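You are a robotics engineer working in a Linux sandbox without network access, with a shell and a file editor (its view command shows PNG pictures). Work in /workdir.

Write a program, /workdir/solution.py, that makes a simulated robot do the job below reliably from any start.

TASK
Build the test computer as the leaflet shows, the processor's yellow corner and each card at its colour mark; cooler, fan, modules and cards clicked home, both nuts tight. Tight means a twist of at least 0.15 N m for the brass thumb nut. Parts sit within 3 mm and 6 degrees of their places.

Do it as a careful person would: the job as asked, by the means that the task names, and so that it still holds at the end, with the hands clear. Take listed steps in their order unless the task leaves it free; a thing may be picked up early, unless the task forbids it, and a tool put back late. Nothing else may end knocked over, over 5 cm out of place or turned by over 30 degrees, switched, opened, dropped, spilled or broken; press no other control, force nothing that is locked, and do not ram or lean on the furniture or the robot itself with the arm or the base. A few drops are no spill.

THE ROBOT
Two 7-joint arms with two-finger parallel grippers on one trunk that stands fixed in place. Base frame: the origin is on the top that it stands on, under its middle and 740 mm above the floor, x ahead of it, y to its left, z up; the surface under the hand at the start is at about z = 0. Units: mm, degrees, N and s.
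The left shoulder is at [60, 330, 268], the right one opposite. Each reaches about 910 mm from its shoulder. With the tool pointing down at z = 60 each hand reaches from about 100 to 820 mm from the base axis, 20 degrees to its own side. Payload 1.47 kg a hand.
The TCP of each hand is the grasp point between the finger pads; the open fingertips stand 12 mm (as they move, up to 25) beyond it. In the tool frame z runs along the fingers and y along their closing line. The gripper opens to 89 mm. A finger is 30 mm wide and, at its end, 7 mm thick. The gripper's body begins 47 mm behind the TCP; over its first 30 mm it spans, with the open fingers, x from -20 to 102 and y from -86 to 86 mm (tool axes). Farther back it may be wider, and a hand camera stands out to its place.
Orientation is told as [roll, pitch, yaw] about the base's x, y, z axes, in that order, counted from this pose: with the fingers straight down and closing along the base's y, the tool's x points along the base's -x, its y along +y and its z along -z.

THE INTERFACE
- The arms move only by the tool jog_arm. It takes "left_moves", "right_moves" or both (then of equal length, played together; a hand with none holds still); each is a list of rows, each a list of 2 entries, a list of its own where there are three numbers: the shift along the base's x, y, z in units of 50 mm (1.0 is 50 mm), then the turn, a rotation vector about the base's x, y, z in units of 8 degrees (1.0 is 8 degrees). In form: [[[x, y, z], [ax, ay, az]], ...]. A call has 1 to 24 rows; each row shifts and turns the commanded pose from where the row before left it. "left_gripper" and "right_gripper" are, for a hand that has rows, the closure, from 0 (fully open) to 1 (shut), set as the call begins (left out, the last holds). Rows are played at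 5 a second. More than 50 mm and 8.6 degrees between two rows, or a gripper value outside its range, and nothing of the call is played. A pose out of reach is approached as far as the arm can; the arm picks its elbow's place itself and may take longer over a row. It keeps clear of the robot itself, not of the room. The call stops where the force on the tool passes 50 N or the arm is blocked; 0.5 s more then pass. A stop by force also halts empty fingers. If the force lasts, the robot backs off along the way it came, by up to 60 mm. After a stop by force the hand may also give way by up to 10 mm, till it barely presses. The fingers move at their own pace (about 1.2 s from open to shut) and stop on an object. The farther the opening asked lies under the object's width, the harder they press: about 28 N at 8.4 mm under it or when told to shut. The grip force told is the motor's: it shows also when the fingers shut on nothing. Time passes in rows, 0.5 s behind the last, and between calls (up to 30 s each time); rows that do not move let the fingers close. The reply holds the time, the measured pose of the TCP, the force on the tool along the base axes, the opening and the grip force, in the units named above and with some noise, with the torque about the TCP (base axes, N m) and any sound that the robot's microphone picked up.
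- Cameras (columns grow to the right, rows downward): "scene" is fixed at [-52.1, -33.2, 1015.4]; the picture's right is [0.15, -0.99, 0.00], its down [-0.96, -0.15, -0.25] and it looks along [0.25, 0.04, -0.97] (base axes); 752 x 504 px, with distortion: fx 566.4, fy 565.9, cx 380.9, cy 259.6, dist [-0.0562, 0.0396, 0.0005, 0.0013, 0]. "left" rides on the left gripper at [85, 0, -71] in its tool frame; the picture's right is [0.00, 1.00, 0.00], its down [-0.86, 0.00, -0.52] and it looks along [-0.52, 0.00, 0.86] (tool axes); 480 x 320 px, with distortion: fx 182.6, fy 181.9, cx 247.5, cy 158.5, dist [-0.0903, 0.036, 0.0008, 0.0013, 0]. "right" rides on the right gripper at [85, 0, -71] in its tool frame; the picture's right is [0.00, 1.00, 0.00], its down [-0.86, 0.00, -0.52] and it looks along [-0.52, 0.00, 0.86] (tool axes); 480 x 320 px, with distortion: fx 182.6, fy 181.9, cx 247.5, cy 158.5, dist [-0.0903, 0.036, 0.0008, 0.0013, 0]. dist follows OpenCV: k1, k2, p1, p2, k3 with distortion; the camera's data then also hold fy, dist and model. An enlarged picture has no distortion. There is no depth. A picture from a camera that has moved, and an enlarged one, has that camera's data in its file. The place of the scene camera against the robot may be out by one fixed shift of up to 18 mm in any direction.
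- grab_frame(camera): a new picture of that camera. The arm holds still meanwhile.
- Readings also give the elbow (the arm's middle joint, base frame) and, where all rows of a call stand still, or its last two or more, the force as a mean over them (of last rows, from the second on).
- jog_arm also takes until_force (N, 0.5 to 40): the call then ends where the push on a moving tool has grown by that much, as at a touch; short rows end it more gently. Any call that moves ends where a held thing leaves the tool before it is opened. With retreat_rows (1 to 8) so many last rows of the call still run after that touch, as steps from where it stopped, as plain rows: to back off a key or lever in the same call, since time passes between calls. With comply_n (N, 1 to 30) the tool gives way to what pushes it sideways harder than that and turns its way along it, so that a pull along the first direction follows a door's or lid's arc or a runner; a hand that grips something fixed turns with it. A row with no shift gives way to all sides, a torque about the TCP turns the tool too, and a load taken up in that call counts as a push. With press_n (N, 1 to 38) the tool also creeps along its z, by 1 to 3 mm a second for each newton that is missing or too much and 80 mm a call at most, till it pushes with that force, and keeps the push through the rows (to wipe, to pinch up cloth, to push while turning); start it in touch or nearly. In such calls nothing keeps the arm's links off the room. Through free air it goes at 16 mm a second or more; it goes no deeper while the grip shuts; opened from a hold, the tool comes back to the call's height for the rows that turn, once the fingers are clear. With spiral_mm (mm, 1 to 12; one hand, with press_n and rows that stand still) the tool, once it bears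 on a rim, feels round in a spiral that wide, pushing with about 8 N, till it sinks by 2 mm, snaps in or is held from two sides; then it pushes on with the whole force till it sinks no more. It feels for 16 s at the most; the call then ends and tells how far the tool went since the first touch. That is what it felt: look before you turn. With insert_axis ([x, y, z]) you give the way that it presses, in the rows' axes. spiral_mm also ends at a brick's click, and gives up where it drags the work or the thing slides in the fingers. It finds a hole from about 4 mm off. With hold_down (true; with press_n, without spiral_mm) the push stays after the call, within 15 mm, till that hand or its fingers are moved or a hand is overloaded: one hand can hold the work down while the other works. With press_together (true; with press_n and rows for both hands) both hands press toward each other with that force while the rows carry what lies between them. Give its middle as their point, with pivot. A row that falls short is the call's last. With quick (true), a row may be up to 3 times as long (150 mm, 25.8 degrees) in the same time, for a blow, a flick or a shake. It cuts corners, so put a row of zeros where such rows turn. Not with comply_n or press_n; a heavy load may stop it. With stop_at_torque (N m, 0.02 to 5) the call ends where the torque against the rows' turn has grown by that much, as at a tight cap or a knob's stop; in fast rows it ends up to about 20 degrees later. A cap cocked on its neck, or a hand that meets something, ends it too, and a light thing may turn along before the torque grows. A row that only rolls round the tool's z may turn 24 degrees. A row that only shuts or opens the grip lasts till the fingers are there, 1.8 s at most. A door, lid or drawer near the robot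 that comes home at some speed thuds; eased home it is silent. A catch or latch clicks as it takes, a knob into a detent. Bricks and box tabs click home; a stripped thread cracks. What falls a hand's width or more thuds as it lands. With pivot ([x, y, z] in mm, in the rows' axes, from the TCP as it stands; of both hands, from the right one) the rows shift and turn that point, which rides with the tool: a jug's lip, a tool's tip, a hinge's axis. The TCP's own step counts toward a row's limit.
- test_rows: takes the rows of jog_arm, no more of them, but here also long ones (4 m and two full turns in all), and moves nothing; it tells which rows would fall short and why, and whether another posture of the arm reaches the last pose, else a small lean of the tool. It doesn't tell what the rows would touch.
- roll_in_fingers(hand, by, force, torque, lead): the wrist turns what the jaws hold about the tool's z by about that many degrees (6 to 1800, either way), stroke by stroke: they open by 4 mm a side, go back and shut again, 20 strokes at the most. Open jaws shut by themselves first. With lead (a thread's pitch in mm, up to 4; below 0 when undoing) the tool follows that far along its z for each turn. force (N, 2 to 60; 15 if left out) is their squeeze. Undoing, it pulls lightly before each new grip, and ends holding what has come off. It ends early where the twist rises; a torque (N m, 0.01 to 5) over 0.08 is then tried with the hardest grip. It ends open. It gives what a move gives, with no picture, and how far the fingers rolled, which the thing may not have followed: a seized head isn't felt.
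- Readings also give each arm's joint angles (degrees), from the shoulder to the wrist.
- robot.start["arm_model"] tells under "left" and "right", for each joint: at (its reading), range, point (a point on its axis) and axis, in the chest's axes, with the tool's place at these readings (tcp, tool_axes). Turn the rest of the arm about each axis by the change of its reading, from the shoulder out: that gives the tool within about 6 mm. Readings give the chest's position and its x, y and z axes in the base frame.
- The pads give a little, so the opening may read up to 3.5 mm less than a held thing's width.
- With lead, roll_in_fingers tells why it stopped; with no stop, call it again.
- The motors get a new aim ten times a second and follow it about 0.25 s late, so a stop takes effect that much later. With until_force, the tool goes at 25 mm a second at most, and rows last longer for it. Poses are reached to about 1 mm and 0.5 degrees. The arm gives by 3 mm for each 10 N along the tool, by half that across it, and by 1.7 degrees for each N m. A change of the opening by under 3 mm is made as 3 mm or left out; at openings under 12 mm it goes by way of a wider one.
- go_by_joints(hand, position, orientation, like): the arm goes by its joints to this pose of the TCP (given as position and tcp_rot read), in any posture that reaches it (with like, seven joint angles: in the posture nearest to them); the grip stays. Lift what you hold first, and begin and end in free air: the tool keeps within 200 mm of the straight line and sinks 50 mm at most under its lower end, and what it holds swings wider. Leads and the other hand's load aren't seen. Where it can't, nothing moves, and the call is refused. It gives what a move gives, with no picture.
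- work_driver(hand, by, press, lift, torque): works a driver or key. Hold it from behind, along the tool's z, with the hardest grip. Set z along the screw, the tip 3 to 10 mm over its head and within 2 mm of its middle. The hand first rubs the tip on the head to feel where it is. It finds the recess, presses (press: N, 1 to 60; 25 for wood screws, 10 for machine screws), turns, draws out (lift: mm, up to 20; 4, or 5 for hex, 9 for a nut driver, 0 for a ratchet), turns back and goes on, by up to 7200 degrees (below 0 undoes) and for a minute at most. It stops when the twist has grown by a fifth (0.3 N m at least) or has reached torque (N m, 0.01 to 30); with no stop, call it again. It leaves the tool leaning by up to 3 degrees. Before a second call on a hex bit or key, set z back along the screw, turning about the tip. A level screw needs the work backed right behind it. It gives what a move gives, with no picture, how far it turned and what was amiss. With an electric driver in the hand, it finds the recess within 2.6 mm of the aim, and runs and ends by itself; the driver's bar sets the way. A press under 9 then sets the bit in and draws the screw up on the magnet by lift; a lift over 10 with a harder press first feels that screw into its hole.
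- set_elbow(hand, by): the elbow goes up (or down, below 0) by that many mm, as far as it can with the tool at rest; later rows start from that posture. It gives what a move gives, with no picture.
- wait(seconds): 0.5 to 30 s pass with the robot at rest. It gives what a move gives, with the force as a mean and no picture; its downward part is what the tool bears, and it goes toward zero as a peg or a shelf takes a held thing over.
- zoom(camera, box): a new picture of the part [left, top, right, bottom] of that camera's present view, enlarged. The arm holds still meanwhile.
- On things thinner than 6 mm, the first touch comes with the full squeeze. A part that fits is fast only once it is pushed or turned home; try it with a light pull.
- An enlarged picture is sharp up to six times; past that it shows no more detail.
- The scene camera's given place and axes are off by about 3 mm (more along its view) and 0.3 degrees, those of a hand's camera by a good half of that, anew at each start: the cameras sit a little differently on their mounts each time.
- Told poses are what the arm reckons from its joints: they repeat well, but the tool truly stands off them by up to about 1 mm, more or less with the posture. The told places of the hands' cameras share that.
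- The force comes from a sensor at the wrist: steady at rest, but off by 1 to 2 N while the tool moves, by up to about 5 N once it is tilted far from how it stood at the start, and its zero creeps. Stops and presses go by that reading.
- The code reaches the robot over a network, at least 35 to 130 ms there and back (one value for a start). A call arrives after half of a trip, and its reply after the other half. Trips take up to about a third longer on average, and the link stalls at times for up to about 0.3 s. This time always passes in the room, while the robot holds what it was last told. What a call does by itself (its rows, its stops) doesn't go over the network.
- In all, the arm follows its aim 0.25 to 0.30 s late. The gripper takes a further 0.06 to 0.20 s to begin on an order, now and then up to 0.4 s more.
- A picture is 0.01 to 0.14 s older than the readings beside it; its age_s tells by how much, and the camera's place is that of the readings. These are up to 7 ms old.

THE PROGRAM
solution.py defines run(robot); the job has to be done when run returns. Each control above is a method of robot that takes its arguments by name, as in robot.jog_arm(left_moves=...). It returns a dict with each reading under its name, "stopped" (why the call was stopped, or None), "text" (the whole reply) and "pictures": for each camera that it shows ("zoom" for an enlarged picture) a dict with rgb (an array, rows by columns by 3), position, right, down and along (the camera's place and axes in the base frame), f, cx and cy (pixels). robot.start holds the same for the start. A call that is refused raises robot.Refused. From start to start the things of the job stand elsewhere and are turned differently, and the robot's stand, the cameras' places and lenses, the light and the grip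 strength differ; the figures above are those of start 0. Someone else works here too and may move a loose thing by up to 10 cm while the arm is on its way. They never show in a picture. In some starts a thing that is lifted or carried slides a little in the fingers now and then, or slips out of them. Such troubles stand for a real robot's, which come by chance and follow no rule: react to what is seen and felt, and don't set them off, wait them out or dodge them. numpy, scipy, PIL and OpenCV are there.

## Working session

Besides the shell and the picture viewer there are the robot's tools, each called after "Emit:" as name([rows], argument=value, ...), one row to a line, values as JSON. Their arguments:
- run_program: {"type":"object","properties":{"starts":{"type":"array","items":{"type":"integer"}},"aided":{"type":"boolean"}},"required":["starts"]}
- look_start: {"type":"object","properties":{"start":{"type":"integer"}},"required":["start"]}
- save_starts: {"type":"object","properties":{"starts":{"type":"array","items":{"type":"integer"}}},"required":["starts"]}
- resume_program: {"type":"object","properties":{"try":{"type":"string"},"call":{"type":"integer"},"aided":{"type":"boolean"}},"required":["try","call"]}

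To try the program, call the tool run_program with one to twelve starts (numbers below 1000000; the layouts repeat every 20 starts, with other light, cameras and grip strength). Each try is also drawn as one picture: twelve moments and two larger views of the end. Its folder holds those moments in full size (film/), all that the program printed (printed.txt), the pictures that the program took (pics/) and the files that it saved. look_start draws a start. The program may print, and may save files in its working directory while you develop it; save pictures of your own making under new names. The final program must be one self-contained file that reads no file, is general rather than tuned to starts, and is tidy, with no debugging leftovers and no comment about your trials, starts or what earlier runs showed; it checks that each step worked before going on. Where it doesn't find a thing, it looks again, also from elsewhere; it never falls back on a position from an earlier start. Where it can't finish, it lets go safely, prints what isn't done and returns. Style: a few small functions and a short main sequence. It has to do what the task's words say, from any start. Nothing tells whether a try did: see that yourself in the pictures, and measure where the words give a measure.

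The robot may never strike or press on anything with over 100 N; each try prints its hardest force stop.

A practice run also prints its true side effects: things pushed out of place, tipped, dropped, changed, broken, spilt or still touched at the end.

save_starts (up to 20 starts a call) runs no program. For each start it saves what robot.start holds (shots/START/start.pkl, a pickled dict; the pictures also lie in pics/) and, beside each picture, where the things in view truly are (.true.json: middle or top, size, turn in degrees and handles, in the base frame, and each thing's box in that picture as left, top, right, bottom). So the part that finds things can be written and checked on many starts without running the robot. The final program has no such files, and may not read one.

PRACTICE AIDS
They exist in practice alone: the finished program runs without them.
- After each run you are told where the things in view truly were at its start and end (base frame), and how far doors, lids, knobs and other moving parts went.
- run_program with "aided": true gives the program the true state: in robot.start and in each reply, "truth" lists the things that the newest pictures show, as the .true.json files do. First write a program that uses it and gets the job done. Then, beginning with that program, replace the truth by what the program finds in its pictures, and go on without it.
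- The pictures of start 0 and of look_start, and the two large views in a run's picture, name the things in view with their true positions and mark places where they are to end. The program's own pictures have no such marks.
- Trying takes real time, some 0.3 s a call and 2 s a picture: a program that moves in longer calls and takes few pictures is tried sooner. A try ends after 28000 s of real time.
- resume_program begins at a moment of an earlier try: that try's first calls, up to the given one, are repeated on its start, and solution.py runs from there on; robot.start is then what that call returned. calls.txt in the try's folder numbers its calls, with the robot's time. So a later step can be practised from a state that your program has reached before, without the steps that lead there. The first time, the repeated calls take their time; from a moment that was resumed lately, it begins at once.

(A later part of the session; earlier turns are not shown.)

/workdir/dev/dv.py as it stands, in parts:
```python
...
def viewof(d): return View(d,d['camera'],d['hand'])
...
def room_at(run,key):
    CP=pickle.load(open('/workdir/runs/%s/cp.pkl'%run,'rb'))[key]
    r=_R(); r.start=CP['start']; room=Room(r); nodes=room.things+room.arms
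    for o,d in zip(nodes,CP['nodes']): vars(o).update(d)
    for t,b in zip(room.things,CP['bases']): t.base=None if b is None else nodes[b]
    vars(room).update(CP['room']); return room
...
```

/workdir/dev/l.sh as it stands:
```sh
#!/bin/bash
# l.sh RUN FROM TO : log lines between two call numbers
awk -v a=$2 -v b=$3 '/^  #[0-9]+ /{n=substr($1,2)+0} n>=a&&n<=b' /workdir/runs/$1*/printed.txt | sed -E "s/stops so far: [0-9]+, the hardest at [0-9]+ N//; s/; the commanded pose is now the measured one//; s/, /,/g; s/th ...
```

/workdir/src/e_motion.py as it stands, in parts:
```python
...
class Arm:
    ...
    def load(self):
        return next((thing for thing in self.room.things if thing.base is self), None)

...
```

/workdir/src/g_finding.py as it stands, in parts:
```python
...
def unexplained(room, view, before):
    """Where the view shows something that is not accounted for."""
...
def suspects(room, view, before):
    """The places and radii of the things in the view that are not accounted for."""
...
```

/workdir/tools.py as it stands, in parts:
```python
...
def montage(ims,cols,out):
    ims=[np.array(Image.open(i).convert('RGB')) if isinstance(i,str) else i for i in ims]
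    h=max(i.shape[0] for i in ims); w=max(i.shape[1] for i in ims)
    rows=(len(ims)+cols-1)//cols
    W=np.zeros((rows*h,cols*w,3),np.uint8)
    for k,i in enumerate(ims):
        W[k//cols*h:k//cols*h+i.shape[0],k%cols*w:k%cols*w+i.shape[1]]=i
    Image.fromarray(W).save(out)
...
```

```bash
cd /workdir && python3 dev/sum.py 048_start61 bad 2500; python3 dev/sum.py 048_start63 bad 2200; python3 dev/sum.py 048_start65 bad 2500; python3 dev/sum.py 048_start67 bad 2500
```

```text
##### 048_start61 1 cooler#69: pick right tilt 0.0 tool tilt 0.0 mid [-0 0 11.5] Cr83 Cr79 [g52.1] seat 35.0 0.0 Cs71 Cr72 Cr73 Cr73 Cs88 Cr71 Cr71 Cr71 touch 5.6 <#97 the right tool went since the first touch: [-1.4, -0.5, -3.7]> felt [-1.2 0.0 -2.3] press True [-1.3 0.3 -0.7]
2 fan#109: {rec#61 FAN 0.63 x2 [267 -63 5] tilt 1} pick left tilt 0.0 tool tilt 0.0 mid [-0 0 18.3] Fn94 Fn90 [g49.9] seat 35.0 0.0 Cs78 Fn86 Cs96 Fn86 touch 5.0 felt [-0.4 1.0 -0.2] <#152 , snap> press True [-0.6 0.1 1.0]
9 clamp bar#398: pick left tilt 0.0 tool tilt 19.9 mid [-0.4 0 26.5] Br100 Br96 [g13.9] <#414 stopped in row 6 (left hand): the held thing left the tool> 
   !! clamp bar: the left hand met something
      Cs86 Cr85 Cr99 Nt89 Nt93 {rec#117 BAR 0.63 x1 [249 236 9] tilt 4} surveyed s429 [] {rec#118 BAR 0.86 x2 [246 237 4] tilt 6} drag right [40.6 0 0] margin -28.6 
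   !! clamp bar: no hand can get at it
      Cs84 Cr88 Cr99 Nt86 Nt92 {rec#124 BAR 0.78 x1 [249 236 10] tilt 5} surveyed s453 [] {rec#125 BAR 0.87 x2 [246 235 2] tilt 8} drag right [40.6 0 0] margin -29.9 
   !! clamp bar: no hand can get at it
      Cs85 Cr88 Cr98 Nt81 Nt88 {rec#131 BAR 0.65 x1 [249 236 10] tilt 5} surveyed s477 [] {rec#132 BAR 0.87 x2 [246 237 5] tilt 4} drag right [40.6 0 0] margin -30.7 
   !! clamp bar: no hand can get at it
      Cs86 Cr83 Cr98 Nt85 Nt93 {rec#138 BAR 0.76 x1 [249 236 10] tilt 5} surveyed s501 [] {rec#139 BAR 0.87 x2 [246 236 3] tilt 3} drag right [40.6 0 0] margin -28.9 
   !! clamp bar: no hand can get at it
      Cs86 Cr85 Cr99 Nt86 Nt94 {rec#145 BAR 0.69 x1 [249 236 10] tilt 5} surveyed s525 [] {rec#146 BAR 0.87 x2 [246 236 2] tilt 8} drag right [40.6 0 0] margin -30.0 
   !! clamp bar: no hand can get at it
      Cs86 Cr87 Cr99 Nt86 Nt94 {rec#152 BAR 0.78 x1 [248 236 8] tilt 5} surveyed s549 [] {rec#153 BAR 0.87 x2 [246 237 5] tilt 4} drag right [40.6 0 0] margin -32.9 
   !! clamp bar: no hand can get at it
      Cs86 Cr85 Cr98 Nt81 Nt93 {rec#159 BAR 0.79 x1 [249 236 9] tilt 5} surveyed s573 [] {rec#160 BAR 0.88 x2 [246 236 2] tilt 8} drag right [40.6 0 0] margin -29.3 
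   !! clamp bar: no hand can get at it
      Cs84 Cr86 Cr98 Nt85 Nt93 {rec#166 BAR 0.78 x1 [249 236 10] tilt 5} surveyed s596 [] {rec#167 BAR 0.84 x2 [246 236 2] tilt 7} drag right [40.6 0 0] margin -29.6 
   !! clamp bar: no hand can get at it
      Cs85 Cr86 Cr98 Nt85 Nt93 {rec#173 BAR 0.79 x1 [248 236 9] tilt 5} surveyed s619 [] {rec#174 BAR 0.90 x2 [246 236 3] tilt 3} drag right [40.6 0 0] margin -26.3 
   !! clamp bar: no hand can get at it
      Cs86 Cr86 Cr98 Nt82 Nt93 {rec#180 BAR 0.79 x1 [248 236 8] tilt 5} surveyed s642 [] {rec#181 BAR 0.88 x2 [246 236 2] tilt 8} drag right [40.6 0 0] margin -29.1 
   !! clamp bar: no hand can get at it
      Cs86 Cr86 Cr98 Nt85 Nt94 {rec#187 BAR 0.67 x1 [249 236 10] tilt 5} surveyed s665 [] {rec#188 BAR 0.86 x2 [246 236 4] tilt 3} drag right [40.6 0 0] margin -33.9 
   !! clamp bar: no hand can get at it
     
RESULT [9, 10, 11] real 1643 cpu 427 zoo 239/112 go_ 138/170 jog 279/344 wai 24/38
##### 048_start63 1 cooler#78: pick right tilt 0.0 tool tilt 0.0 mid [-0 0 11.5] Cr83 Cr73 [g51.9] DROP l80 <#95 heard: thud> [g0.0] 
   !! cooler: dropped on purpose
      Cs80 Cr75 Cr97 Fn66 Rr86 My85 My85 Cd72 Cd73 Cd81 Br69 Nt86 Nt83 {rec#66 COOLER 0.41 x1 [408 -209 33] tilt 0} surveyed s121 [] {rec#67 COOLER 0.28 x2 [407 -208 35] tilt 1} pick right tilt 0.0 tool tilt 0.0 mid [-0 0 20.5] Cr79 Cr82 [g51.9] seat 33.4 0.0 Cs83 Cr75 Cr76 Cr75 Cs96 Cr69 Cr71 Cr71 touch 1.9 press True [0.1 -0.7 -0.6]
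2 fan#164: pick right tilt 0.0 tool tilt 0.0 mid [-0 0 18.3] Fn98 Fn70 [g49.9] seat 35.0 0.0 DROP t0.8 <#183 heard: thud> [g0.0] 
   !! fan: dropped on purpose
      Cs76 Cr81 Cr98 Rr86 My88 My83 Cd79 Cd74 Cd80 Br70 Nt89 Nt85 {rec#92 FAN 0.01 x1 [299 -245 12] tilt 179} {rec#93 FAN 0.12 x1 [234 -78 40] tilt 104} {rec#94 FAN 0.15 x1 [228 -6 40] tilt 74} {rec#95 FAN 0.23 x1 [247 -38 28] tilt 26} {rec#96 FAN 0.03 x1 [330 -258 24] tilt 30} {rec#97 FAN 0.10 x1 [103 -381 38] tilt 91} {rec#98 FAN 0.05 x1 [8 280 28] tilt 83} surveyed s212 [] {rec#99 FAN 0.19 x2 [246 -36 29] tilt 27} drag right [-0 -40.6 0] margin -93.7 
   !! fan: no hand can get at it
      Cs75 Cr79 Cr96 Rr84 My86 My84 Cd79 Cd69 Cd80 Br69 Nt88 Nt81 {rec#112 FAN 0.08 x1 [108 -379 41] tilt 92} {rec#113 FAN 0.12 x1 [442 -156 42] tilt 106} {rec#114 FAN 0.08 x1 [-52 -470 45] tilt 76} {rec#115 FAN 0.06 x1 [-1 298 33] tilt 51} {rec#116 FAN 0.04 x1 [-17 -318 7] tilt 168} surveyed s246 ['fan'] {rec#117 FAN 0.10 x1 [-31 -145 43] tilt 69} {rec#118 FAN 0.03 x1 [27 275 45] tilt 95} {rec#119 FAN 0.03 x1 [-14 -427 42] tilt 81} {rec#120 FAN 0.27 x1 [149 229 45] tilt 77} {rec#121 FAN 0.03 x1 [45 -484 43] tilt 115} {rec#122 FAN 0.01 x2 [118 264 33] tilt 60} 
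   !! fan: it is not where it was
      Cs74 Cr79 Cr97 Rr87 My86 My83 Cd80 Cd77 Cd80 Br68 Nt89 Nt83 {rec#135 FAN 0.09 x1 [100 -383 40] tilt 91} {rec#136 FAN 0.06 x1 [10 278 35] tilt 77} {rec#137 FAN 0.13 x1 [442 -157 41] tilt 106} {rec#138 FAN 0.05 x1 [-17 -319 6] tilt 165} surveyed s290 [] {rec#139 FAN 0.04 x2 [419 -178 34] tilt 58} 
   !! fan: it is not where it was
      Cs72 Cr79 Cr98 Rr86 My85 My85 Cd76 Cd69 Cd79 Br65 Nt88 Nt84 {rec#152 FAN 0.14 x1 [442 -156 42] tilt 107} {rec#153 FAN 0.05 x1 [112 -375 43] tilt 93} {rec#154 FAN 0.06 x1 [-50 -471 41] tilt 76} {rec#155 FAN 0.08 x1 [16 271 54] tilt 77} surveyed s320 [] {rec#156 FAN 0.04 x2 [420 -178 34] tilt 59} 
   !! fan: it is not where it was
      Cs72 Cr81 Cr97 Rr84 My86 My83 Cd73 Cd76 Cd79 Br71 Nt92 Nt83 {rec#169 FAN 0.12 x1 [442 -157 41] tilt 107} {rec#170 FAN 0.06 x1 [14 283 39] tilt 106} surveyed s348 [] {rec#171 FAN 0.04 x2 [420 -178 34] tilt 58} 
   !! fan: it is not where it was
      Cs71 Cr80 Cr97 R
RESULT [2, 3, 4, 5, 6, 7, 8, 9, 10, 11] real 1445 cpu 465 zoo 235/160 go_ 85/100 jog 102/104 wai 28/31
##### 048_start65 0 processor#26: pick right tilt 0.0 tool tilt 0.0 mid [-0 0 18.7] Pr97 Pr70 [g44.9] seat 15.0 0.0 DROP t0.9 <#42 heard: thud> [g0.0] 
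   !! processor: dropped on purpose
      Cs68 Cr63 Cr77 Cr85 Fn67 Rr88 My85 My82 Cd91 Cd74 Cd63 Br69 Nt87 Nt56 {rec#55 PROCESSOR 0.16 x1 [282 -145 38] tilt 111} {rec#56 PROCESSOR 0.29 x1 [321 5 30] tilt 49} {rec#57 PROCESSOR 0.73 x1 [322 -2 24] tilt 9} surveyed s69 [] {rec#58 PROCESSOR 0.77 x2 [322 0 29] tilt 7} pick left tilt 7.0 tool tilt 7.0 mid [-0 0 20.7] Pr86(#59 -2,-5,-0,-0,-0,0) Pr86 [g49.5] 
   !! processor: the fingers missed it
      Cs70 Cr68 Cr77 Cr86 Fn67 Rr93 My95 My84 Cd91 Cd74 Cd68 Br69 Nt90 Nt58 {rec#75 PROCESSOR 0.22 x1 [480 33 30] tilt 95} {rec#76 PROCESSOR 0.20 x1 [479 19 32] tilt 95} {rec#77 PROCESSOR 0.19 x1 [494 168 32] tilt 116} {rec#78 PROCESSOR 0.11 x1 [501 167 40] tilt 125} {rec#79 PROCESSOR 0.05 x1 [69 -575 33] tilt 72} {rec#80 PROCESSOR 0.31 x1 [342 269 15] tilt 171} {rec#81 PROCESSOR 0.07 x1 [-11 -318 23] tilt 149} {rec#82 PROCESSOR 0.05 x1 [-21 334 10] tilt 175} surveyed s123 [] {rec#83 PROCESSOR 0.16 x2 [503 53 20] tilt 126} drag right [-40.6 0 0] margin -46.7 
   !! processor: no hand can get at it
      Cs69 Cr69 Cr76 Cr85 Fn67 Rr93 My91 My85 Cd92 Cd83 Cd66 Br68 Nt92 Nt55 {rec#98 PROCESSOR 0.30 x1 [479 30 37] tilt 85} {rec#99 PROCESSOR 0.19 x1 [479 13 31] tilt 95} {rec#100 PROCESSOR 0.12 x1 [499 -45 12] tilt 175} {rec#101 PROCESSOR 0.11 x1 [501 169 45] tilt 125} {rec#102 PROCESSOR 0.15 x1 [31 -567 33] tilt 122} {rec#103 PROCESSOR 0.07 x1 [-11 -319 22] tilt 149} surveyed s161 [] {rec#104 PROCESSOR 0.07 x2 [505 36 12] tilt 176} 
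   !! processor: it is not where it was
      Cs70 Cr59 Cr76 Cr85 Fn68 Rr93 My94 My81 Cd92 Cd85 Cd62 Br69 Nt91 Nt55 {rec#119 PROCESSOR 0.12 x1 [45 -576 37] tilt 117} {rec#120 PROCESSOR 0.08 x1 [-11 -319 22] tilt 149} {rec#121 PROCESSOR 0.05 x1 [-19 330 15] tilt 173} surveyed s193 [] <#195 stopped (right hand): the force on the tool passed its limit at 50 N (the readings are from after the stop)> 
   !! processor: the right arm was stopped on its way
      Cs71 Cr74 Cr76 Cr84 Fn41(#126 1,-3,-0,-0,0,-0) Rr91 My75 My84 Cd91 Cd90 Cd66 Br69 Nt94 Nt58 {rec#136 PROCESSOR 0.08 x1 [46 -574 31] tilt 86} {rec#137 PROCESSOR 0.09 x1 [95 -572 28] tilt 120} {rec#138 PROCESSOR 0.15 x1 [-3 -154 38] tilt 122} {rec#139 PROCESSOR 0.09 x1 [-22 -334 11] tilt 158} {rec#140 PROCESSOR 0.36 x1 [342 270 12] tilt 174} surveyed s221 [] {rec#141 PROCESSOR 0.11 x2 [358 285 33] tilt 129} drag left 
RESULT [0, 1, 2, 3, 4, 5, 6, 7, 8, 9, 10, 11] real 1571 cpu 539 zoo 297/213 go_ 78/86 jog 66/52 wai 25/23
##### 048_start67 0 processor#27: pick right tilt 0.0 tool tilt 0.0 mid [-0 0 18.7] Pr95 Pr91 [g44.9] seat 15.0 0.0 DROP t0.5 [g0.0] 
   !! processor: dropped on purpose
      Cs78 Cr44(#42 -1,-1,-2,-0,0,0) Cr69 Cr82 Fn65 Rr90 My89 My68 Cd89 Cd92 Cd66 Br67 Nt90 Nt90 {rec#55 PROCESSOR 0.08 x1 [273 -93 10] tilt 177} {rec#56 PROCESSOR 0.05 x1 [283 -108 23] tilt 150} {rec#57 PROCESSOR 0.12 x1 [466 -519 33] tilt 108} {rec#58 PROCESSOR 0.05 x1 [-15 -320 29] tilt 54} surveyed s71 ['processor'] {rec#59 PROCESSOR 0.08 x1 [8 304 32] tilt 90} {rec#60 PROCESSOR 0.14 x1 [166 -40 31] tilt 93} {rec#61 PROCESSOR 0.08 x1 [92 -93 30] tilt 77} {rec#62 PROCESSOR 0.01 x2 [158 5 22] tilt 40} 
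   !! processor: it is not where it was
      Cs76 Cr53 Cr70 Cr80 Fn65 Rr92 My87 My80 Cd91 Cd90 Cd75 Br71 Nt91 Nt94 {rec#77 PROCESSOR 0.12 x1 [285 -104 30] tilt 139} {rec#78 PROCESSOR 0.07 x1 [288 -96 39] tilt 100} {rec#79 PROCESSOR 0.12 x1 [464 -519 36] tilt 107} {rec#80 PROCESSOR 0.09 x1 [4 -283 28] tilt 64} surveyed s115 [] {rec#81 PROCESSOR 0.07 x2 [251 -96 20] tilt 6} 
   !! processor: it is not where it was
      Cs78 Cr49(#83 -1,1,-2,-0,-0,-0) Cr70 Cr82 Fn65 Rr92 My85 My83 Cd87 Cd86 Cd72 Br72 Nt86 Nt91 {rec#96 PROCESSOR 0.09 x1 [285 -104 31] tilt 143} {rec#97 PROCESSOR 0.08 x1 [288 -97 38] tilt 99} {rec#98 PROCESSOR 0.12 x1 [460 -518 36] tilt 107} {rec#99 PROCESSOR 0.04 x1 [-23 -330 16] tilt 12} {rec#100 PROCESSOR 0.08 x1 [-10 315 25] tilt 38} surveyed s148 [] <#150 the right forearm leant on something, up to 23 N | stopped (right hand): the arm was blocked> 
   !! processor: the right arm was stopped on its way
      Cs78 Cr50 Cr71 Cr82 Fn65 Rr93 My88 My77 Cd89 Cd91 Cd66 Br73 Nt92 Nt90 {rec#115 PROCESSOR 0.12 x1 [456 -520 31] tilt 108} {rec#116 PROCESSOR 0.12 x1 [284 -104 30] tilt 143} {rec#117 PROCESSOR 0.06 x1 [282 -109 23] tilt 153} {rec#118 PROCESSOR 0.13 x1 [180 -522 29] tilt 108} {rec#119 PROCESSOR 0.06 x1 [7 -279 31] tilt 64} surveyed s176 [] {rec#120 PROCESSOR 0.09 x2 [283 -97 24] tilt 149} 
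   !! processor: it is not where it was
      Cs77 Cr51 Cr70 Cr82 Fn65 Rr95 My88 My84 Cd90 Cd89 Cd68 Br75 Nt90 Nt94 {rec#135 PROCESSOR 0.10 x1 [273 -92 10] tilt 177} {rec#136 PROCESSOR 0.07 x1 [287 -97 38] tilt 100} {rec#137 PROCESSOR 0.10 x1 [471 -519 35] tilt 107} {rec#138 PROCESSOR 0.06 x1 [9 -280 36] tilt 70} surveyed s208 [] {rec#139 PROCESSOR 0.10 x2 [281 -95 20] tilt 147} 
   !! processor: it is not where it was
      Cs77 Cr47(#141 -0,1,-2,-0,-0,-0) Cr69 Cr82 Fn65 Rr92 My85 My80 Cd89 Cd91 Cd63 Br
RESULT [0, 1, 2, 3, 4, 5, 6, 7, 8, 9, 10, 11] real 1572 cpu 533 zoo 293/207 go_ 93/98 jog 52/42 wai 25/25
```

```bash
cd /workdir && export PYTHONPATH=$PYTHONPATH:dev && cat > dev/w1.py <<'E'
from dv import *
ims=[]
for spec in sys.argv[1:]:
    run,key=spec.split(':'); cp=pickle.load(open('runs/%s/cp.pkl'%run,'rb')); room=room_at(run,key); n=int(key[1:])
    W=sorted(int(k[4:]) for k in cp if str(k).startswith('wide')); now=max(w for w in W if w<=n); bef=[w for w in W if w<now]
    print(W)
    for side in 'left','right':
        v=viewof(cp['wide%d'%now][side]); b=viewof(cp['wide%d'%bef[-1]][side]) if bef else None
        im=cv2.resize(v.rgb.astype(np.uint8),None,fx=2,fy=2,interpolation=cv2.INTER_CUBIC)
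        m=cv2.resize(unexplained(room,v,b),None,fx=2,fy=2,interpolation=cv2.INTER_NEAREST)
        cv2.drawContours(im,cv2.findContours(m,cv2.RETR_LIST,cv2.CHAIN_APPROX_SIMPLE)[0],-1,(255,0,255),1)
        print(side,[(p[:2].round().tolist(),round(r)) for p,r in suspects(room,v,b)]); ims.append(im)
montage(ims,2,'v/a.png')
E
python3 dev/w1.py 048_start67:s71 048_start63:s212
```

```text
[10, 29, 53, 97, 129, 157, 190, 222, 251, 288, 318, 340, 377, 403]
left [([-29.0, -329.0], 35), ([285.0, -102.0], 36)]
right [([259.0, -528.0], 10), ([284.0, -103.0], 34), ([362.0, -21.0], 10), ([365.0, -528.0], 9), ([395.0, -3.0], 9), ([476.0, -527.0], 57)]
[9, 28, 82, 107, 132, 168, 193, 223, 229, 274, 304, 334, 362, 399, 405]
left [([254.0, -46.0], 42), ([336.0, -258.0], 34), ([457.0, -170.0], 10)]
right [([-34.0, 316.0], 45), ([111.0, -401.0], 19), ([241.0, -58.0], 27), ([242.0, -15.0], 29), ([337.0, -274.0], 39)]
```

View /workdir/v/a.png

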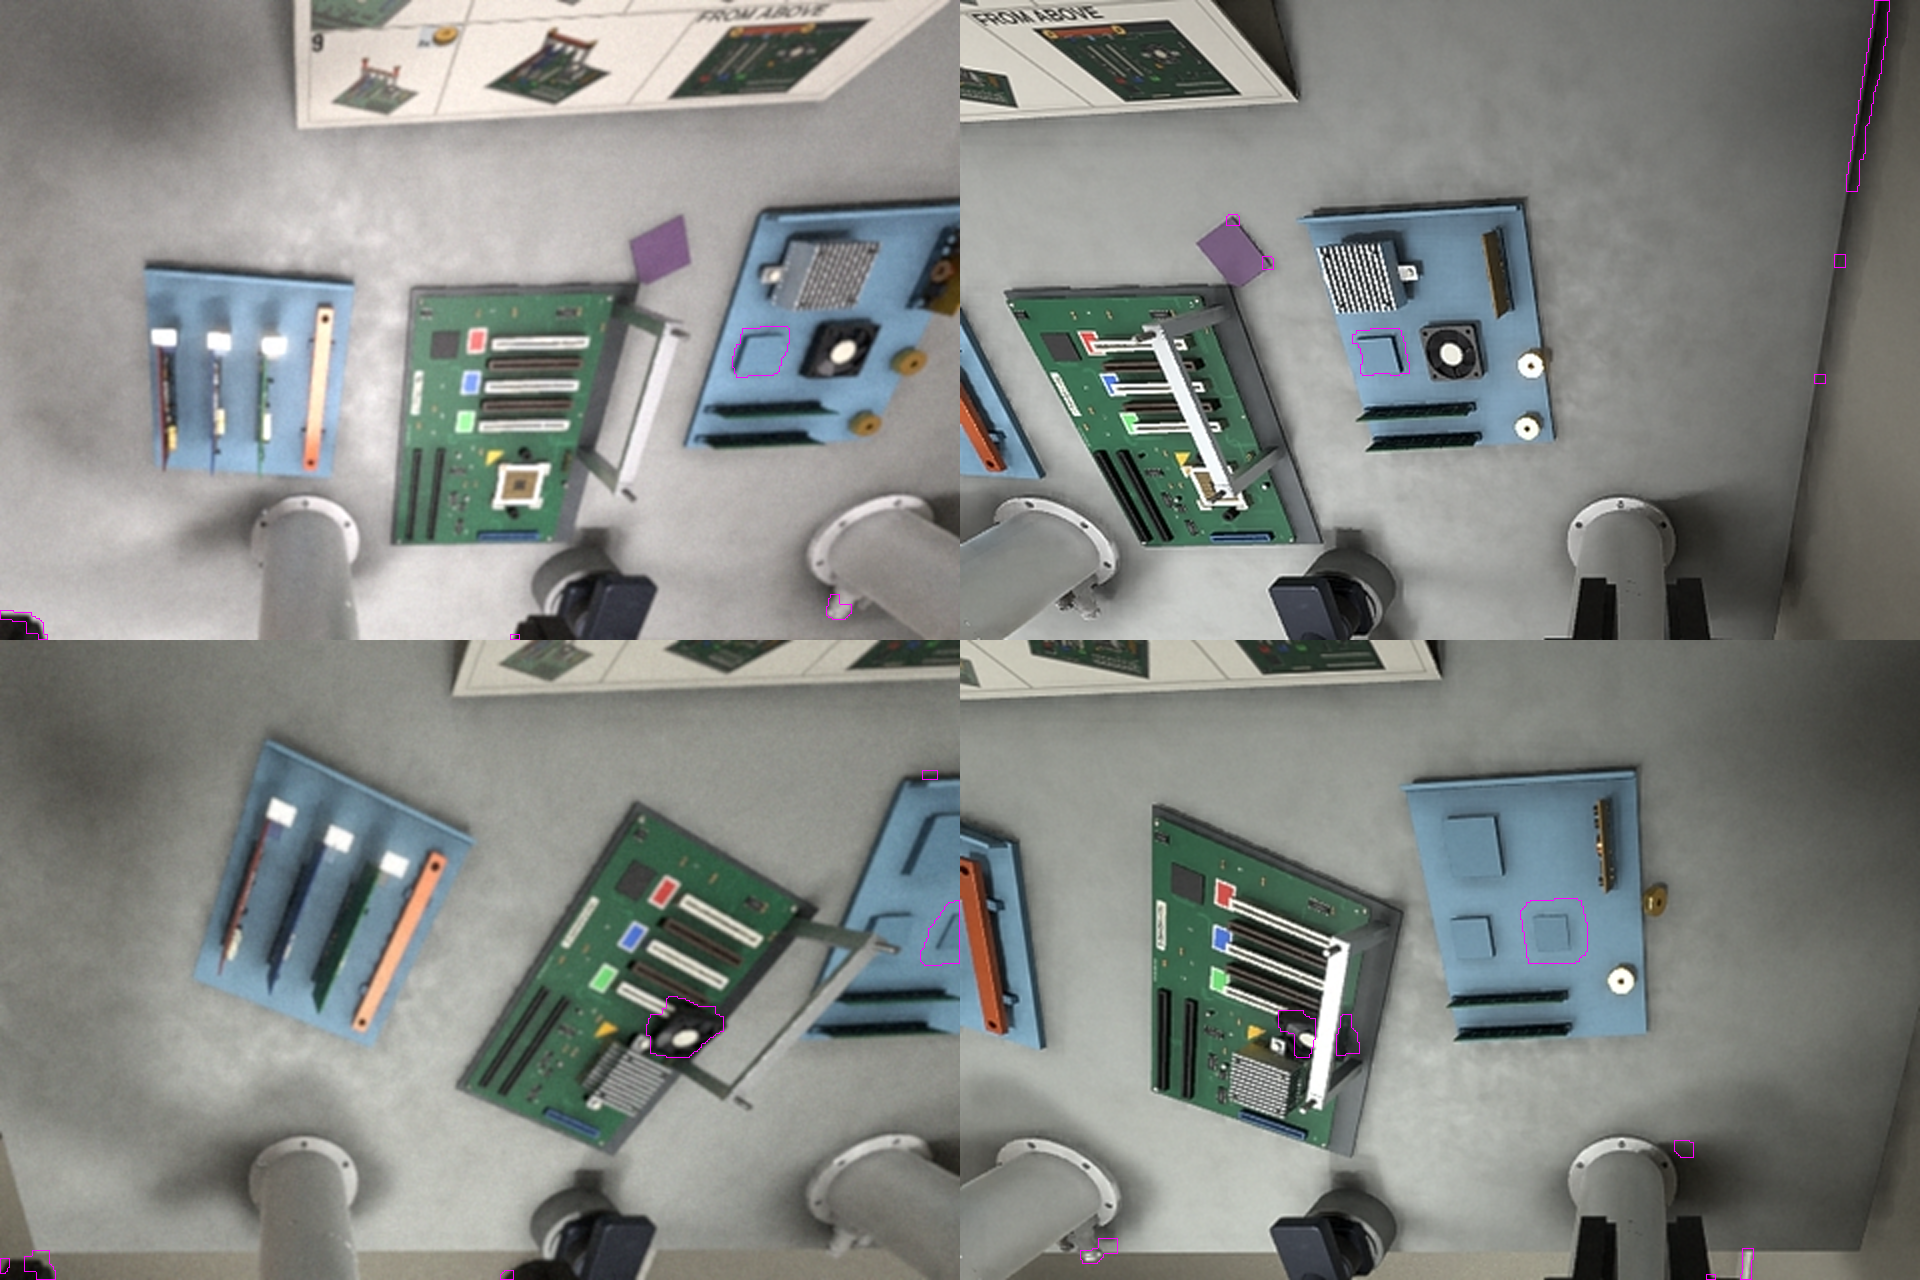

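```bash
cd /workdir && python3 dev/sum.py 048_start62 bad 3000 | sed -E 's/( [A-Z][a-z][0-9]+){4,}/ ../g'; python3 dev/sum.py 048_start64 bad 1500| sed -E 's/( [A-Z][a-z][0-9]+){4,}/ ../g'; python3 dev/sum.py 048_start68 bad 2000| sed -E 's/( [A-Z][a-z][0-9]+){4,}/ ../g'; python3 dev/sum.py 048_start69 bad 1500| sed -E 's/( [A-Z][a-z][0-9]+){4,}/ ../g'; python3 -c "import mujoco" ; python3 -c "import pybullet"
```

```text
##### 048_start62 0 processor#32: pick right tilt 0.0 tool tilt 0.0 mid [-0 0 18.7] Pr96 Pr88 [g44.7] DROP l60 [g0.0] 
   !! processor: dropped on purpose
      .. {rec#61 PROCESSOR 0.70 x1 [323 -211 13] tilt 2} surveyed s74 [] {rec#62 PROCESSOR 0.81 x2 [326 -214 23] tilt 1} pick right tilt 0.0 tool tilt 0.0 mid [-0 0 18.7] Pr98 Pr96 [g44.7] seat 15.0 0.0 .. touch 5.8 Cs85 Pr95 check [-0.2 0.1 0.1] [-0.6 -0.6 -0.3]
3 regulator#207: pick right tilt 0.7 tool tilt 0.0 mid [0 4.2 32.5] Rr87 Rr70 [g1.7] DROP l100 [g0.0] 
   !! regulator: dropped on purpose
      .. {rec#101 REGULATOR 0.62 x1 [363 -294 12] tilt 104} surveyed s246 [] {rec#102 REGULATOR 0.62 x2 [363 -297 16] tilt 102} pick right tilt 101.6 tool tilt 11.6 mid [22 0 28.0] Rr57 Rr63 edge [-0.0 -0.1 -0.6] [-0.2 0.1 1] [g0.0] 
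   !! regulator: the fingers missed it
      .. {rec#116 REGULATOR 0.65 x1 [368 -302 22] tilt 101} surveyed s290 [] {rec#117 REGULATOR 0.64 x2 [368 -303 23] tilt 102} pick right tilt 102.4 tool tilt 0.0 mid [22 -0.9 23.4] Rr68 Rr71 edge [0.4 -0.4 5.6] [0 0.5 1.3] [g41.6] pick left tilt 44.9 tool tilt 44.9 mid [15 -4.2 32.5] Rr50 Rr42(#121 2,0,-0,0,-1,2) [g1.7] Fs96 Rr81 tilt 0.9 seat 34.0 0.0 Cs87 Cs82 touch 5.0 press True [-3.0 0.1 -0.0]
4 mem#354: pick left tilt 6.2 tool tilt 0.0 mid [-0 0 18.2] My85 My78 [g3.6] DROP l90 [g0.0] 
   !! memory module: dropped on purpose
      .. {rec#138 MEMORY 0.61 x1 [291 -235 10] tilt 86} surveyed s395 [] {rec#139 MEMORY 0.70 x2 [292 -236 11] tilt 85} drag left [-0 -40.6 0] margin 35.0 [g0.0] {rec#140 MEMORY 0.66 x2 [294 -240 9] tilt 90} drag left [0 40.6 0] margin 29.6 [g0.0] {rec#141 MEMORY 0.67 x2 [294 -239 7] tilt 92} drag left [0 40.6 0] margin 24.3 [g0.0] {rec#142 MEMORY 0.51 x2 [295 -235 13] tilt 89} drag left [0 40.6 0] margin 19.8 [g0.0] {rec#143 MEMORY 0.50 x2 [294 -234 6] tilt 98} drag right [0 40.6 0] margin -1.3 [g0.0] {rec#144 MEMORY 0.24 x2 [273 -240 3] tilt 5} 
   !! memory module: no hand can take it to its place
      .. {rec#155 MEMORY 0.66 x1 [292 -234 10] tilt 78} surveyed s516 []
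4 mem#551: {rec#162 MEMORY 0.68 x2 [294 -234 11] tilt 85} drag left [0 40.6 0] margin 27.6 [g0.0] {rec#163 MEMORY 0.59 x2 [294 -231 9] tilt 91} drag left [0 40.6 0] margin 23.7 [g0.0] {rec#164 MEMORY 0.57 x2 [295 -230 8] tilt 90} drag left [0 40.6 0] margin 23.0 [g0.0] {rec#165 MEMORY 0.38 x2 [306 -225 29] tilt 24} pick left tilt 23.6 tool tilt 24.2 mid [-0.7 0 20.5] My28(#166 -2,-0,-0,0,-0,0) 
   !! memory module: it is not where it was
      .. {rec#176 MEMORY 0.59 x1 [294 -228 13] tilt 84} surveyed s643 [] {rec#177 MEMORY 0.68 x2 [294 -228 11] tilt 85} drag left [0 40.6 0] margin 35.0 [g0.0] {rec#178 MEMORY 0.58 x2 [294 -226 9] tilt 89} drag left [0 40.6 0] margin 30.4 [g0.0] {rec#179 MEMORY 0.49 x2 [294 -226 13] tilt 85} drag left [0 40.6 0] margin 35.0 [g0.0] {rec#180 MEMORY 0.55 x2 [294 -222 8] tilt 91} drag left [0 40.6 0] margin 30.1 [g0.0] {rec#181 MEMORY 0.60 x2 [294 -221 8] tilt 88} drag left [0 40.6 0] margin 31.8 [g0.0] {rec#182 MEMORY 0.34 x2 [281 -215 24] tilt 8} pick right tilt 8.1 tool tilt 16.1 mid [0.7 0 20.5] My68 My42(#184 0,0,1,-0,-0,0) [g0.0] 
   !! memory module: the fingers missed it
      .. {rec#194 MEMORY 0.62 x1 [292 -218 10] tilt 79} surveyed s776 [] {rec#195 MEMORY 0.67 x2 [293 -218 11] tilt 85} drag left [0 40.6 0] margin 35.0 [g0.0] {rec#196 MEMORY 0.55 x2 [294 -218 11] tilt 90} drag left [0 40.6 0] margin 35.0 [g0.0] {rec#197 MEMORY 0.53 x2 [280 -225 12] tilt 5} 
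   !! memory module: no hand can take it to its place
      .. {rec#207 MEMORY 0.62 x1 [291 -215 10] tilt 80} surveyed s840 [] {rec#208 MEMORY 0.66 x2 [293 -214 11] tilt 84} drag left [0 40.6 0] margin 35.0 [g0.0] {rec#209 MEMORY 0.52 x2 [293 -211 8] tilt 92} drag left [0 40.6 0] margin 28.7 [g0.0] {rec#210 MEMORY 0.54 x2 [294 -208 10] tilt 92} drag left [0 40.6 0] margin 25.1 [g0.0] {rec#211 MEMORY 0.54 x2 [294 -209 11] tilt 90} drag left [0 40.6 0] margin 35.0 [g0.0] {rec#212 MEMORY 0.52 x2 [294 -207 10] tilt 91} pick right tilt 91.1 tool tilt 0.0 mid [-37.9 0 27.2] My58 My58 edge [-0.1 0.1 6.6] [0.1 0.1 1.3] [g30.9] pick left tilt 44.9 tool tilt 44.9 mid [-0 0 18.2] My79 My58 [g4.0] Fs86 My82 tilt 1.7 seat 19.7 -90.0 Cs89 Cs94 touch 7.2 press True [-2.7 -0.5 -1.9]
6 card#976: pick left tilt 1.0 tool tilt 0.0 mid [-6.1 -6.7 40.3] Cd77 Cd78 [g1.7] DROP l100 <#997 heard: thud> [g0.0] 
   !! card: dropped on purpose
      .. {rec#231 CARD 0.76 x1 [376 351 39] tilt 55} surveyed s1017 [] {rec#232 CARD 0.63 x2 [372 352 38] tilt 55} 
   !! card: no hand can take it to its place
      .. {rec#241 CARD 0.76 x1 [376 351 39] tilt 55} surveyed s1044 []
9 clamp bar#1187: pick left tilt 0.0 tool tilt 0.0 mid [-0 0 22.1] Br96 Br93 [g14.1] DROP l80 [g0.0] 
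   !! clamp bar: dropped on purpose
      .. {rec#270 BAR 0.92 x1 [352 230 17] tilt 13} surveyed s1223 [] {rec#271 BAR 0.84 x2 [351 232 23] tilt 14} pick left tilt 13.5 tool tilt 13.5 mid [-0 0 22.1] Br79 Br77 [g14.7] seat 35.0 0.0 .. touch 13.2 touch 21.2 touch 21.4 touch 4.8 Cs88 Br71 check [1.4 0.1 -0.3] [-0.4 -0.1 0.0]
10 nut#1291: {rec#284 NUT 0.87 x2 [303 -347 17] tilt 2} pick right tilt 0.0 tool tilt 0.0 mid [-0 -0 18.6] Nt89 Nt85 [g23.5] seat 35.0 60.0 .. <#1334 the right tool went since the first touch: [-3.1, -3.7, -1.3]> touch 4.8 sank to [2.7 -4.1 -3.7] pull [2.4 1.5 -3] T.. [g23.5] T-13 [g23.1] T-20 Cs89 Nt83 check [1.3 -0.1 -0.3] [-0.0 -0.1 -0.0]
RESULT built real 3487 cpu 937 zoo 428/198 go_ 299/464 jog 819/1296 wai 29/17
##### 048_start64 10 nut#444: {rec#121 NUT 0.83 x2 [299 -332 16] tilt 2} pick right tilt 0.0 tool tilt 0.0 mid [-0 0 18.6] Nt86 Nt78 [g23.1] seat 35.0 90.0 .. <#483 the right tool went since the first touch: [0.9, -0.7, -1.5]> touch 5.2 sank to [-1.4 -1.6 -3.6] pull [2.7 2.8 -6] T.. [g22.8] T-4 Cs82 Nt86 check [0.3 0.2 -0.4] [-0.4 0.0 -0.0]
11 nut#573: {rec#131 NUT 0.87 x2 [207 -326 11] tilt 91} pick left tilt 90.5 tool tilt 0.5 mid [2.7 -0 15.4] Nt81 Nt78 <#593 TOUCH> 
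   !! nut: the left hand met something
      Cs80 Cr98 Cr98 {rec#137 NUT 0.68 x1 [210 -326 17] tilt 89} surveyed s608 [] {rec#138 NUT 0.90 x2 [208 -326 12] tilt 90} pick right tilt 90.3 tool tilt 19.7 mid [-3.2 0 19.2] Nt78 Nt79 [g22.8] lay [431.5 74.6 25.1] tool tilt 70.0 part tilt 40.0 margin 13.2 {rec#141 NUT 0.87 x2 [441 60 10] tilt 43} pick left tilt 42.6 tool tilt 2.6 mid [6 0 17.3] Nt94 Nt75 [g23.1] lay [448.0 133.9 31.0] tool tilt 40.0 part tilt 0.0 margin 24.0 {rec#144 NUT 0.74 x2 [442 120 7] tilt 1} pick left tilt 0.0 tool tilt 0.0 mid [-0 0 18.6] Nt89 Nt77 [g23.5] seat 35.0 150.0 .. touch 10.8 sank to [-0.0 -2.0 -5.4] pull [1.6 -3 -6.6] T.. [g23.5] T-12 [g22.8] T-10 Cs84 Nt83 check [0.6 0.4 0.3] [0.3 -0.3 0.0]
RESULT built real 1664 cpu 249 zoo 175/100 go_ 119/156 jog 508/776 wai 4/2
##### 048_start68 1 cooler#64: pick right tilt 0.0 tool tilt 0.0 mid [-0 0 11.5] Cr84 Cr81 [g52.0] seat 30.0 0.0 .. touch 6.5 <#93 the right tool went since the first touch: [-0.6, -0.5, 0.2]> felt [0.1 -0.2 -2.0] press True [0.1 -0.3 0.0]
10 nut#434: {rec#114 NUT 0.73 x2 [321 -359 11] tilt 51} pick right tilt 50.6 tool tilt 10.6 mid [-0.2 -0 23.8] Nt92 Nt73 [g22.8] <#457 stopped in row 6 (right hand): the held thing left the tool> 
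   !! nut: it slipped out
      Cs70 Cr93(#118 -5,0,-1,-0,0,0) Cr93 Nt91 {rec#121 NUT 0.71 x1 [276 -360 21] tilt 89} surveyed s472 [] {rec#122 NUT 0.79 x2 [273 -361 11] tilt 93} pick right tilt 93.3 tool tilt 23.3 mid [10.3 0 20.9] Nt71 Nt69 [g23.5] lay [360 -3.5 25.1] tool tilt 70.0 part tilt 0.0 margin 21.7 <#497 heard: thud | stopped (right hand): the held thing left the tool> 
   !! nut: the right arm was stopped on its way
      .. {rec#129 NUT 0.57 x1 [367 -120 16] tilt 178} surveyed s511 []
10 nut#642: {rec#142 NUT 0.91 x2 [365 -117 7] tilt 179} pick right tilt 179.3 tool tilt 50.0 mid [-14.9 -0 17.9] Nt97 Nt81 [g23.1] lay [360 -22.4 31.2] tool tilt 30.0 part tilt 100.0 margin 20.0 <#670 stopped in row 5 (right hand): the held thing left the tool> 
   !! nut: the right hand met something
      Cs68 Cr96 Cr91 {rec#148 NUT 0.80 x1 [357 53 15] tilt 179} surveyed s685 [] {rec#149 NUT 0.88 x2 [356 51 9] tilt 179} pick left tilt 179.1 tool tilt 30.6 mid [12.1 -0 21.0] Nt92 Nt88 [g23.5] lay [360 64.0 25.1] tool tilt 70.0 part tilt 80.0 margin 16.4 {rec#152 NUT 0.92 x2 [358 12 8] tilt 179} pick left tilt 179.3 tool tilt 49.3 mid [-14.8 -0 18] Nt84 Nt85 [g21.8] lay [360 63.3 31.3] tool tilt 30.0 part tilt 100.0 margin 21.3 {rec#155 NUT 0.87 x2 [360 30 8] tilt 179} pick left tilt 179.2 tool tilt 49.2 mid [-14.7 0 17.9] Nt86 Nt85 [g22.8] lay [360 62.2 31.2] tool tilt 30.0 part tilt 100.0 margin 21.3 {rec#158 NUT 0.89 x2 [359 28 8] tilt 179} pick left tilt 179.3 tool tilt 30.6 mid [12.0 -0 20.9] Nt93 Nt87 [g22.8] lay [360 63.6 25.1] tool tilt 70.0 part tilt 80.0 margin 16.5 {rec#161 NUT 0.86 x2 [362 38 12] tilt 91} pick left tilt 90.7 tool tilt 10.7 mid [6.9 0 16.8] Nt76 Nt76 [g22.8] 
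   !! nut: it cannot be got into a good grip
      surveyed s840 [] lay [360 77.4 25.1] tool tilt 70.0 part tilt 10.0 margin 12.5 {rec#167 NUT 0.84 x2 [361 77 12] tilt 89} pick right tilt 88.8 tool tilt 28.8 mid [9.6 0 17.4] Nt92 Nt82 [g22.8] lay [360 -19.8 27.9] tool tilt 60.0 part tilt 0.0 margin 22.6 {rec#170 NUT 0.80 x2 [361 -0 7] tilt 3} pick right tilt 0.0 tool tilt 0.0 mid [-0 0 18.6] Nt99 Nt92 [g23.1] <#903 stopped in row 6 (right hand): the held thing left the tool> 
   !! nut: the right hand met something
      Cs73 Cr96 Cr92 {rec#176 NUT 0.10 x1 [436 176 20] tilt 75} {rec#177 NUT 0.18 x1 [437 44 22] tilt 107} {rec#178 NUT 0.93 x1 [350 -1 15] tilt 3} surveyed s917 [] {rec#179 NUT 0.84 x2 [347 -4 7] tilt 2} pick right tilt 0.0 tool tilt 0.0 mid [-0 0 18.6] Nt88 Nt84 [g23.1] 
RESULT built real 1986 cpu 331 zoo 239/109 go_ 191/242 jog 612/897 wai 12/5
##### 048_start69 5 mem#225: pick left tilt 3.8 tool tilt 0.0 mid [-0 0 18.2] My89 My85 [g3.6] Fs88 My92 tilt 2.1 seat 20.0 90.0 Cs88 Cs82 <#254 TOUCH> 
   !! memory module: the left hand met something
      surveyed s273 [] Fs88 My90 tilt 1.9 seat 20.0 90.0 Cs86 Cs83 touch 7.8 press True [0.1 -1.3 -1.1]
RESULT built real 1510 cpu 149 zoo 171/90 go_ 109/135 jog 551/863 wai 4/2Traceback (most recent call last):
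  File "<string>", line 1, in <module>
    import pybullet
ModuleNotFoundError: No module named 'pybullet'
```

```bash
cd /workdir
cat dev/truthroom.py dev/r1.py; python3 -c "import mujoco;print(mujoco.__version__)"; dev/l.sh 048_start62 402 416 150 | grep -v fit; python3 dev/sum.py 048_start62 '[678] card' 900
```

```text
def set_from_truth(room,truth):
    by={}
    for t in truth: by.setdefault(t['name'],[]).append(t)
    if 'card holder' not in by:
        b=by['clamp bar'][0]; P=upright(*b['centre'][:2],0,b['yaw'])@inv(upright(70,-3,0,90)); by['card holder']=[dict(centre=P[:3,3],yaw=yaw_of(P))]
    if 'chip holder' not in by:
        b=by['processor'][0]; P=upright(*b['centre'][:2],0,b['yaw'])@inv(upright(-60,-10,0,0)); by['chip holder']=[dict(centre=P[:3,3],yaw=yaw_of(P))]
    def flat(t,z=0,turn=0): return upright(*t['centre'][:2],z,t['yaw']+turn)
    room.chassis.place=flat(by['test computer chassis'][0]); room.holders[0].place=flat(by['chip holder'][0]); room.holders[1].place=flat(by['card holder'][0])
    for p,n,k,dz in ((room.parts[1],'processor cooler',0,14),(room.parts[2],'cooler fan',0,6),(room.parts[10],'brass thumb nut',0,7.5),(room.parts[11],'brass thumb nut',1,7.5)):
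        if k>=len(by.get(n,[])): p.tilt=99; continue
        t=by[n][k]; P=flat(t,t['centre'][2]-dz); p.tilt=t['tilt']
        if np.abs(P[:3,3]-p.pose[:3,3]).max()>4 or n[0]=='b': p.set(P,None)
    L=by['computer leaflet'][0]; room.put_leaflet(L['centre'][0]+np.tan(np.radians(L['yaw']+90))*L['centre'][1]-98,L['yaw']+90)
def truth_now(room):
    return room.robot.grab_frame(camera='scene')['truth']
from dv import *
from dv import _R
from multiprocessing import Pool
exec(open('dev/truthroom.py').read())
def make(lay):
    r=_R(); r.start=pickle.load(open('shots/%d/start.pkl'%lay,'rb')); room=Room(r); T=truth_of(lay)+EXTRA.get(lay,[])
    set_from_truth(room,T); L=[t for t in T if 'leaflet' in t['name']]
    for arm in room.arms:
        place=upright(345,-350*arm.chain.mirror,500,180)@DOWN; J,M=arm.follow(arm.chain.postures(place),[place]); arm.joints=J[(10*np.minimum(M,0)-np.abs(J[:,0]-65)).argmax()]; arm.pose=arm.aim=place
    return room
def why(arm,joints):
    chain=arm.chain; balls=chain.balls(joints[None]); links=(chain.owner>0)&(chain.owner<6)
    S=[TABLE,STAND,arm.room.leaflet]+arm.room.solids()[:1]
    return dict(own=chain.own_clearance(balls)[0]-15,slack=3*(chain.slack(joints[None])[0]-4),wall=(balls[...,1]-chain.radii).min()-arm.room.wall,sol=(distance_to(S,balls[:,links])-chain.radii[links]).min()-10,bent=2*min(joints[3]-35,joints[5]-15))
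def one(lay):
    cv2.setNumThreads(1); room=make(lay); out='%2d'%lay
    for k,p in enumerate(room.parts):
        if p.shape is CARD: pass
        c=best_grip(room,p,p.kind.grips(),room.arms,True) if p.found and p.shape is not NUT else None
        if c:
            arm,g,_=c; a,b=approach(room,arm,p,p.pose,g)[0],best_seat(room,arm,p,g)[0]; t=tilt_of(g@DOWN); y=apply(g,(0,0,24.6))[1]
            if min(a,b)<14 or t>25 or abs(y)>5: out+=' %d%s%s%.0f/%.0f(p%.0f y%.0f)'%(k,p.name[0],arm.side[0].upper(),a,b,t,y)
        else:
            G=list(p.kind.grips()); G=G[:1] if p.shape is NUT else G
            out+=' [%s seat %s]'%(p.name[0],'/'.join('%.0f'%max(best_seat(room,a,p,g)[0] for _,g in G) for a in room.arms))
            if p.shape is not NUT: out+='[pick %s]'%'/'.join('%.0f'%max(approach(room,a,p,p.pose,g)[0] for _,g in G) for a in room.arms)
        p.base,p.place=room.chassis,upright(*p.seat,p.kind.seat_yaws[0])
    return out
if __name__=='__main__':
    with Pool(2) as P:
        for o in P.imap(one,[int(a) for a in sys.argv[1:]] or range(20)): print(o,flush=True)
3.10.0
 #403 733s go_ r p[335.2,-293.2,378.4] r[-1.4,-0.4,160.4] F[0.0,-0.2,0.0] g88.8/0 [9,-38,-2,125,0,92,27] 
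 #404 735s go_ r p[345.0,-349.5,500.0] r[0.0,0.3,-179.9] F[0.4,0.0,-0.3] g88.8/0 [14,-27,-11,96,-5,111,3] 
 * drag left [ -0. -40.69 0. ] margin 35.0
 #407 738s go_ l p[413.8,23.5,414.2] r[-8.8,2.4,133.5] F[0.6,0.1,-0.4] g10.1/0 [60,-2,-14,90,-9,90,0] 
 #408 740s go_ l p[292.7,-236.4,168.2] r[0.1,-0.2,90.1] F[0.2,0.4,-0.1] g10.1/0 [66,31,2,85,-1,65,-22] 
 #409 742s jog l {'gripper': 1.0} p[293.1,-236.6,167.8] r[0.1,-0.1,90.1] F[0.7,0.3,-0.5] g0.0/23 
 #410 747s jog l {'force': 8} p[292.9,-236.1,48.0] r[0.1,-0.1,90.1] F[1.0,0.4,-0.2] g0.0/22 
 #411 749s jog l {'force': 2.5} p[293.2,-236.6,38.4] r[0.1,-0.1,90.1] F[0.8,0.1,-0.2] g0.0/23 stopped in row 7 (left hand): TOUCH
 #412 754s jog l {'n': 3} p[293.6,-278.0,38.2] r[0.1,-0.1,90.1] F[1.6,1.6,2.1] g0.0/22 
 #413 756s jog l p[293.1,-278.8,57.0] r[0.1,-0.1,90.1] F[0.7,0.4,-0.4] g0.0/22 
 #414 758s jog l p[293.1,-278.0,166.9] r[0.1,0.0,90.1] F[0.9,0.2,-0.4] g0.0/22 
 #415 760s go_ l p[264.9,-248.6,231.7] r[0.1,0.0,135.2] F[0.8,-0.1,0.2] g0.0/23 [70,29,1,77,0,74,26] 
 #416 764s jog l {'gripper': 0.0} p[264.5,-248.9,231.1] r[0.1,0.0,135.1] F[0.7,0.3,-0.3] g88.4/0 
##### 048_start62 6 card#976: pick left tilt 1.0 tool tilt 0.0 mid [-6.1 -6.7 40.3] Cd77 Cd78 [g1.7] DROP l100 <#997 heard: thud> [g0.0] 
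   !! card: dropped on purpose
      Cs98 Cr98 Cr95 Cd69 Cd78 Br72 Nt90 Nt89 {rec#231 CARD 0.76 x1 [376 351 39] tilt 55} surveyed s1017 [] {rec#232 CARD 0.63 x2 [372 352 38] tilt 55} 
   !! card: no hand can take it to its place
      Cs97 Cr99 Cr98 Cd65 Cd78 Br72 Nt86 Nt90 {rec#241 CARD 0.76 x1 [376 351 39] tilt 55} surveyed s1044 []
7 card#1044: pick left tilt 0.8 tool tilt 10.0 mid [-9.1 -6.7 41.2] Cd66 Cd67 [g1.7] Fs92 Cd76 tilt 0.9 seat 35.0 0.0 Cs91 Cs95 touch 5.9 press True [-0.9 -1.7 -0.0]
8 card#1083: pick left tilt 2.6 tool tilt 0.0 mid [-6.1 -6.7 40.3] Cd70 Cd72 [g1.7] Fs92 Cd79 tilt 0.8 seat 35.0 0.0 Cs82 Cs87 touch 5.1 press True [-1.0 -2.0 0.4]
6 card#1121: {rec#254 CARD 0.69 x2 [371 347 24] tilt 87} pick left tilt 87.4 tool tilt 0.0 mid [32.1 -3.5 23.8] Cd56 Cd79 edge [-0.0 -1.2 7.1] [1.6 -1.3 -0.2] [g69.5] pick right tilt 45.0 tool tilt 45.0 mid [6.1 6.7 40.3] Cd47(#257 -1,-0,0,0,-0,0) Cd54 [g1.7] Fs90 Cd83 tilt -0.4 seat 35.0 0.0 Cs83 Cs63 touch 4.2 press True [-1.1 1.3 1.8]
RESULT built real 3487 cpu 937 zoo 428/198 go_ 299/464 jog 819/1296 wai 29/17
```

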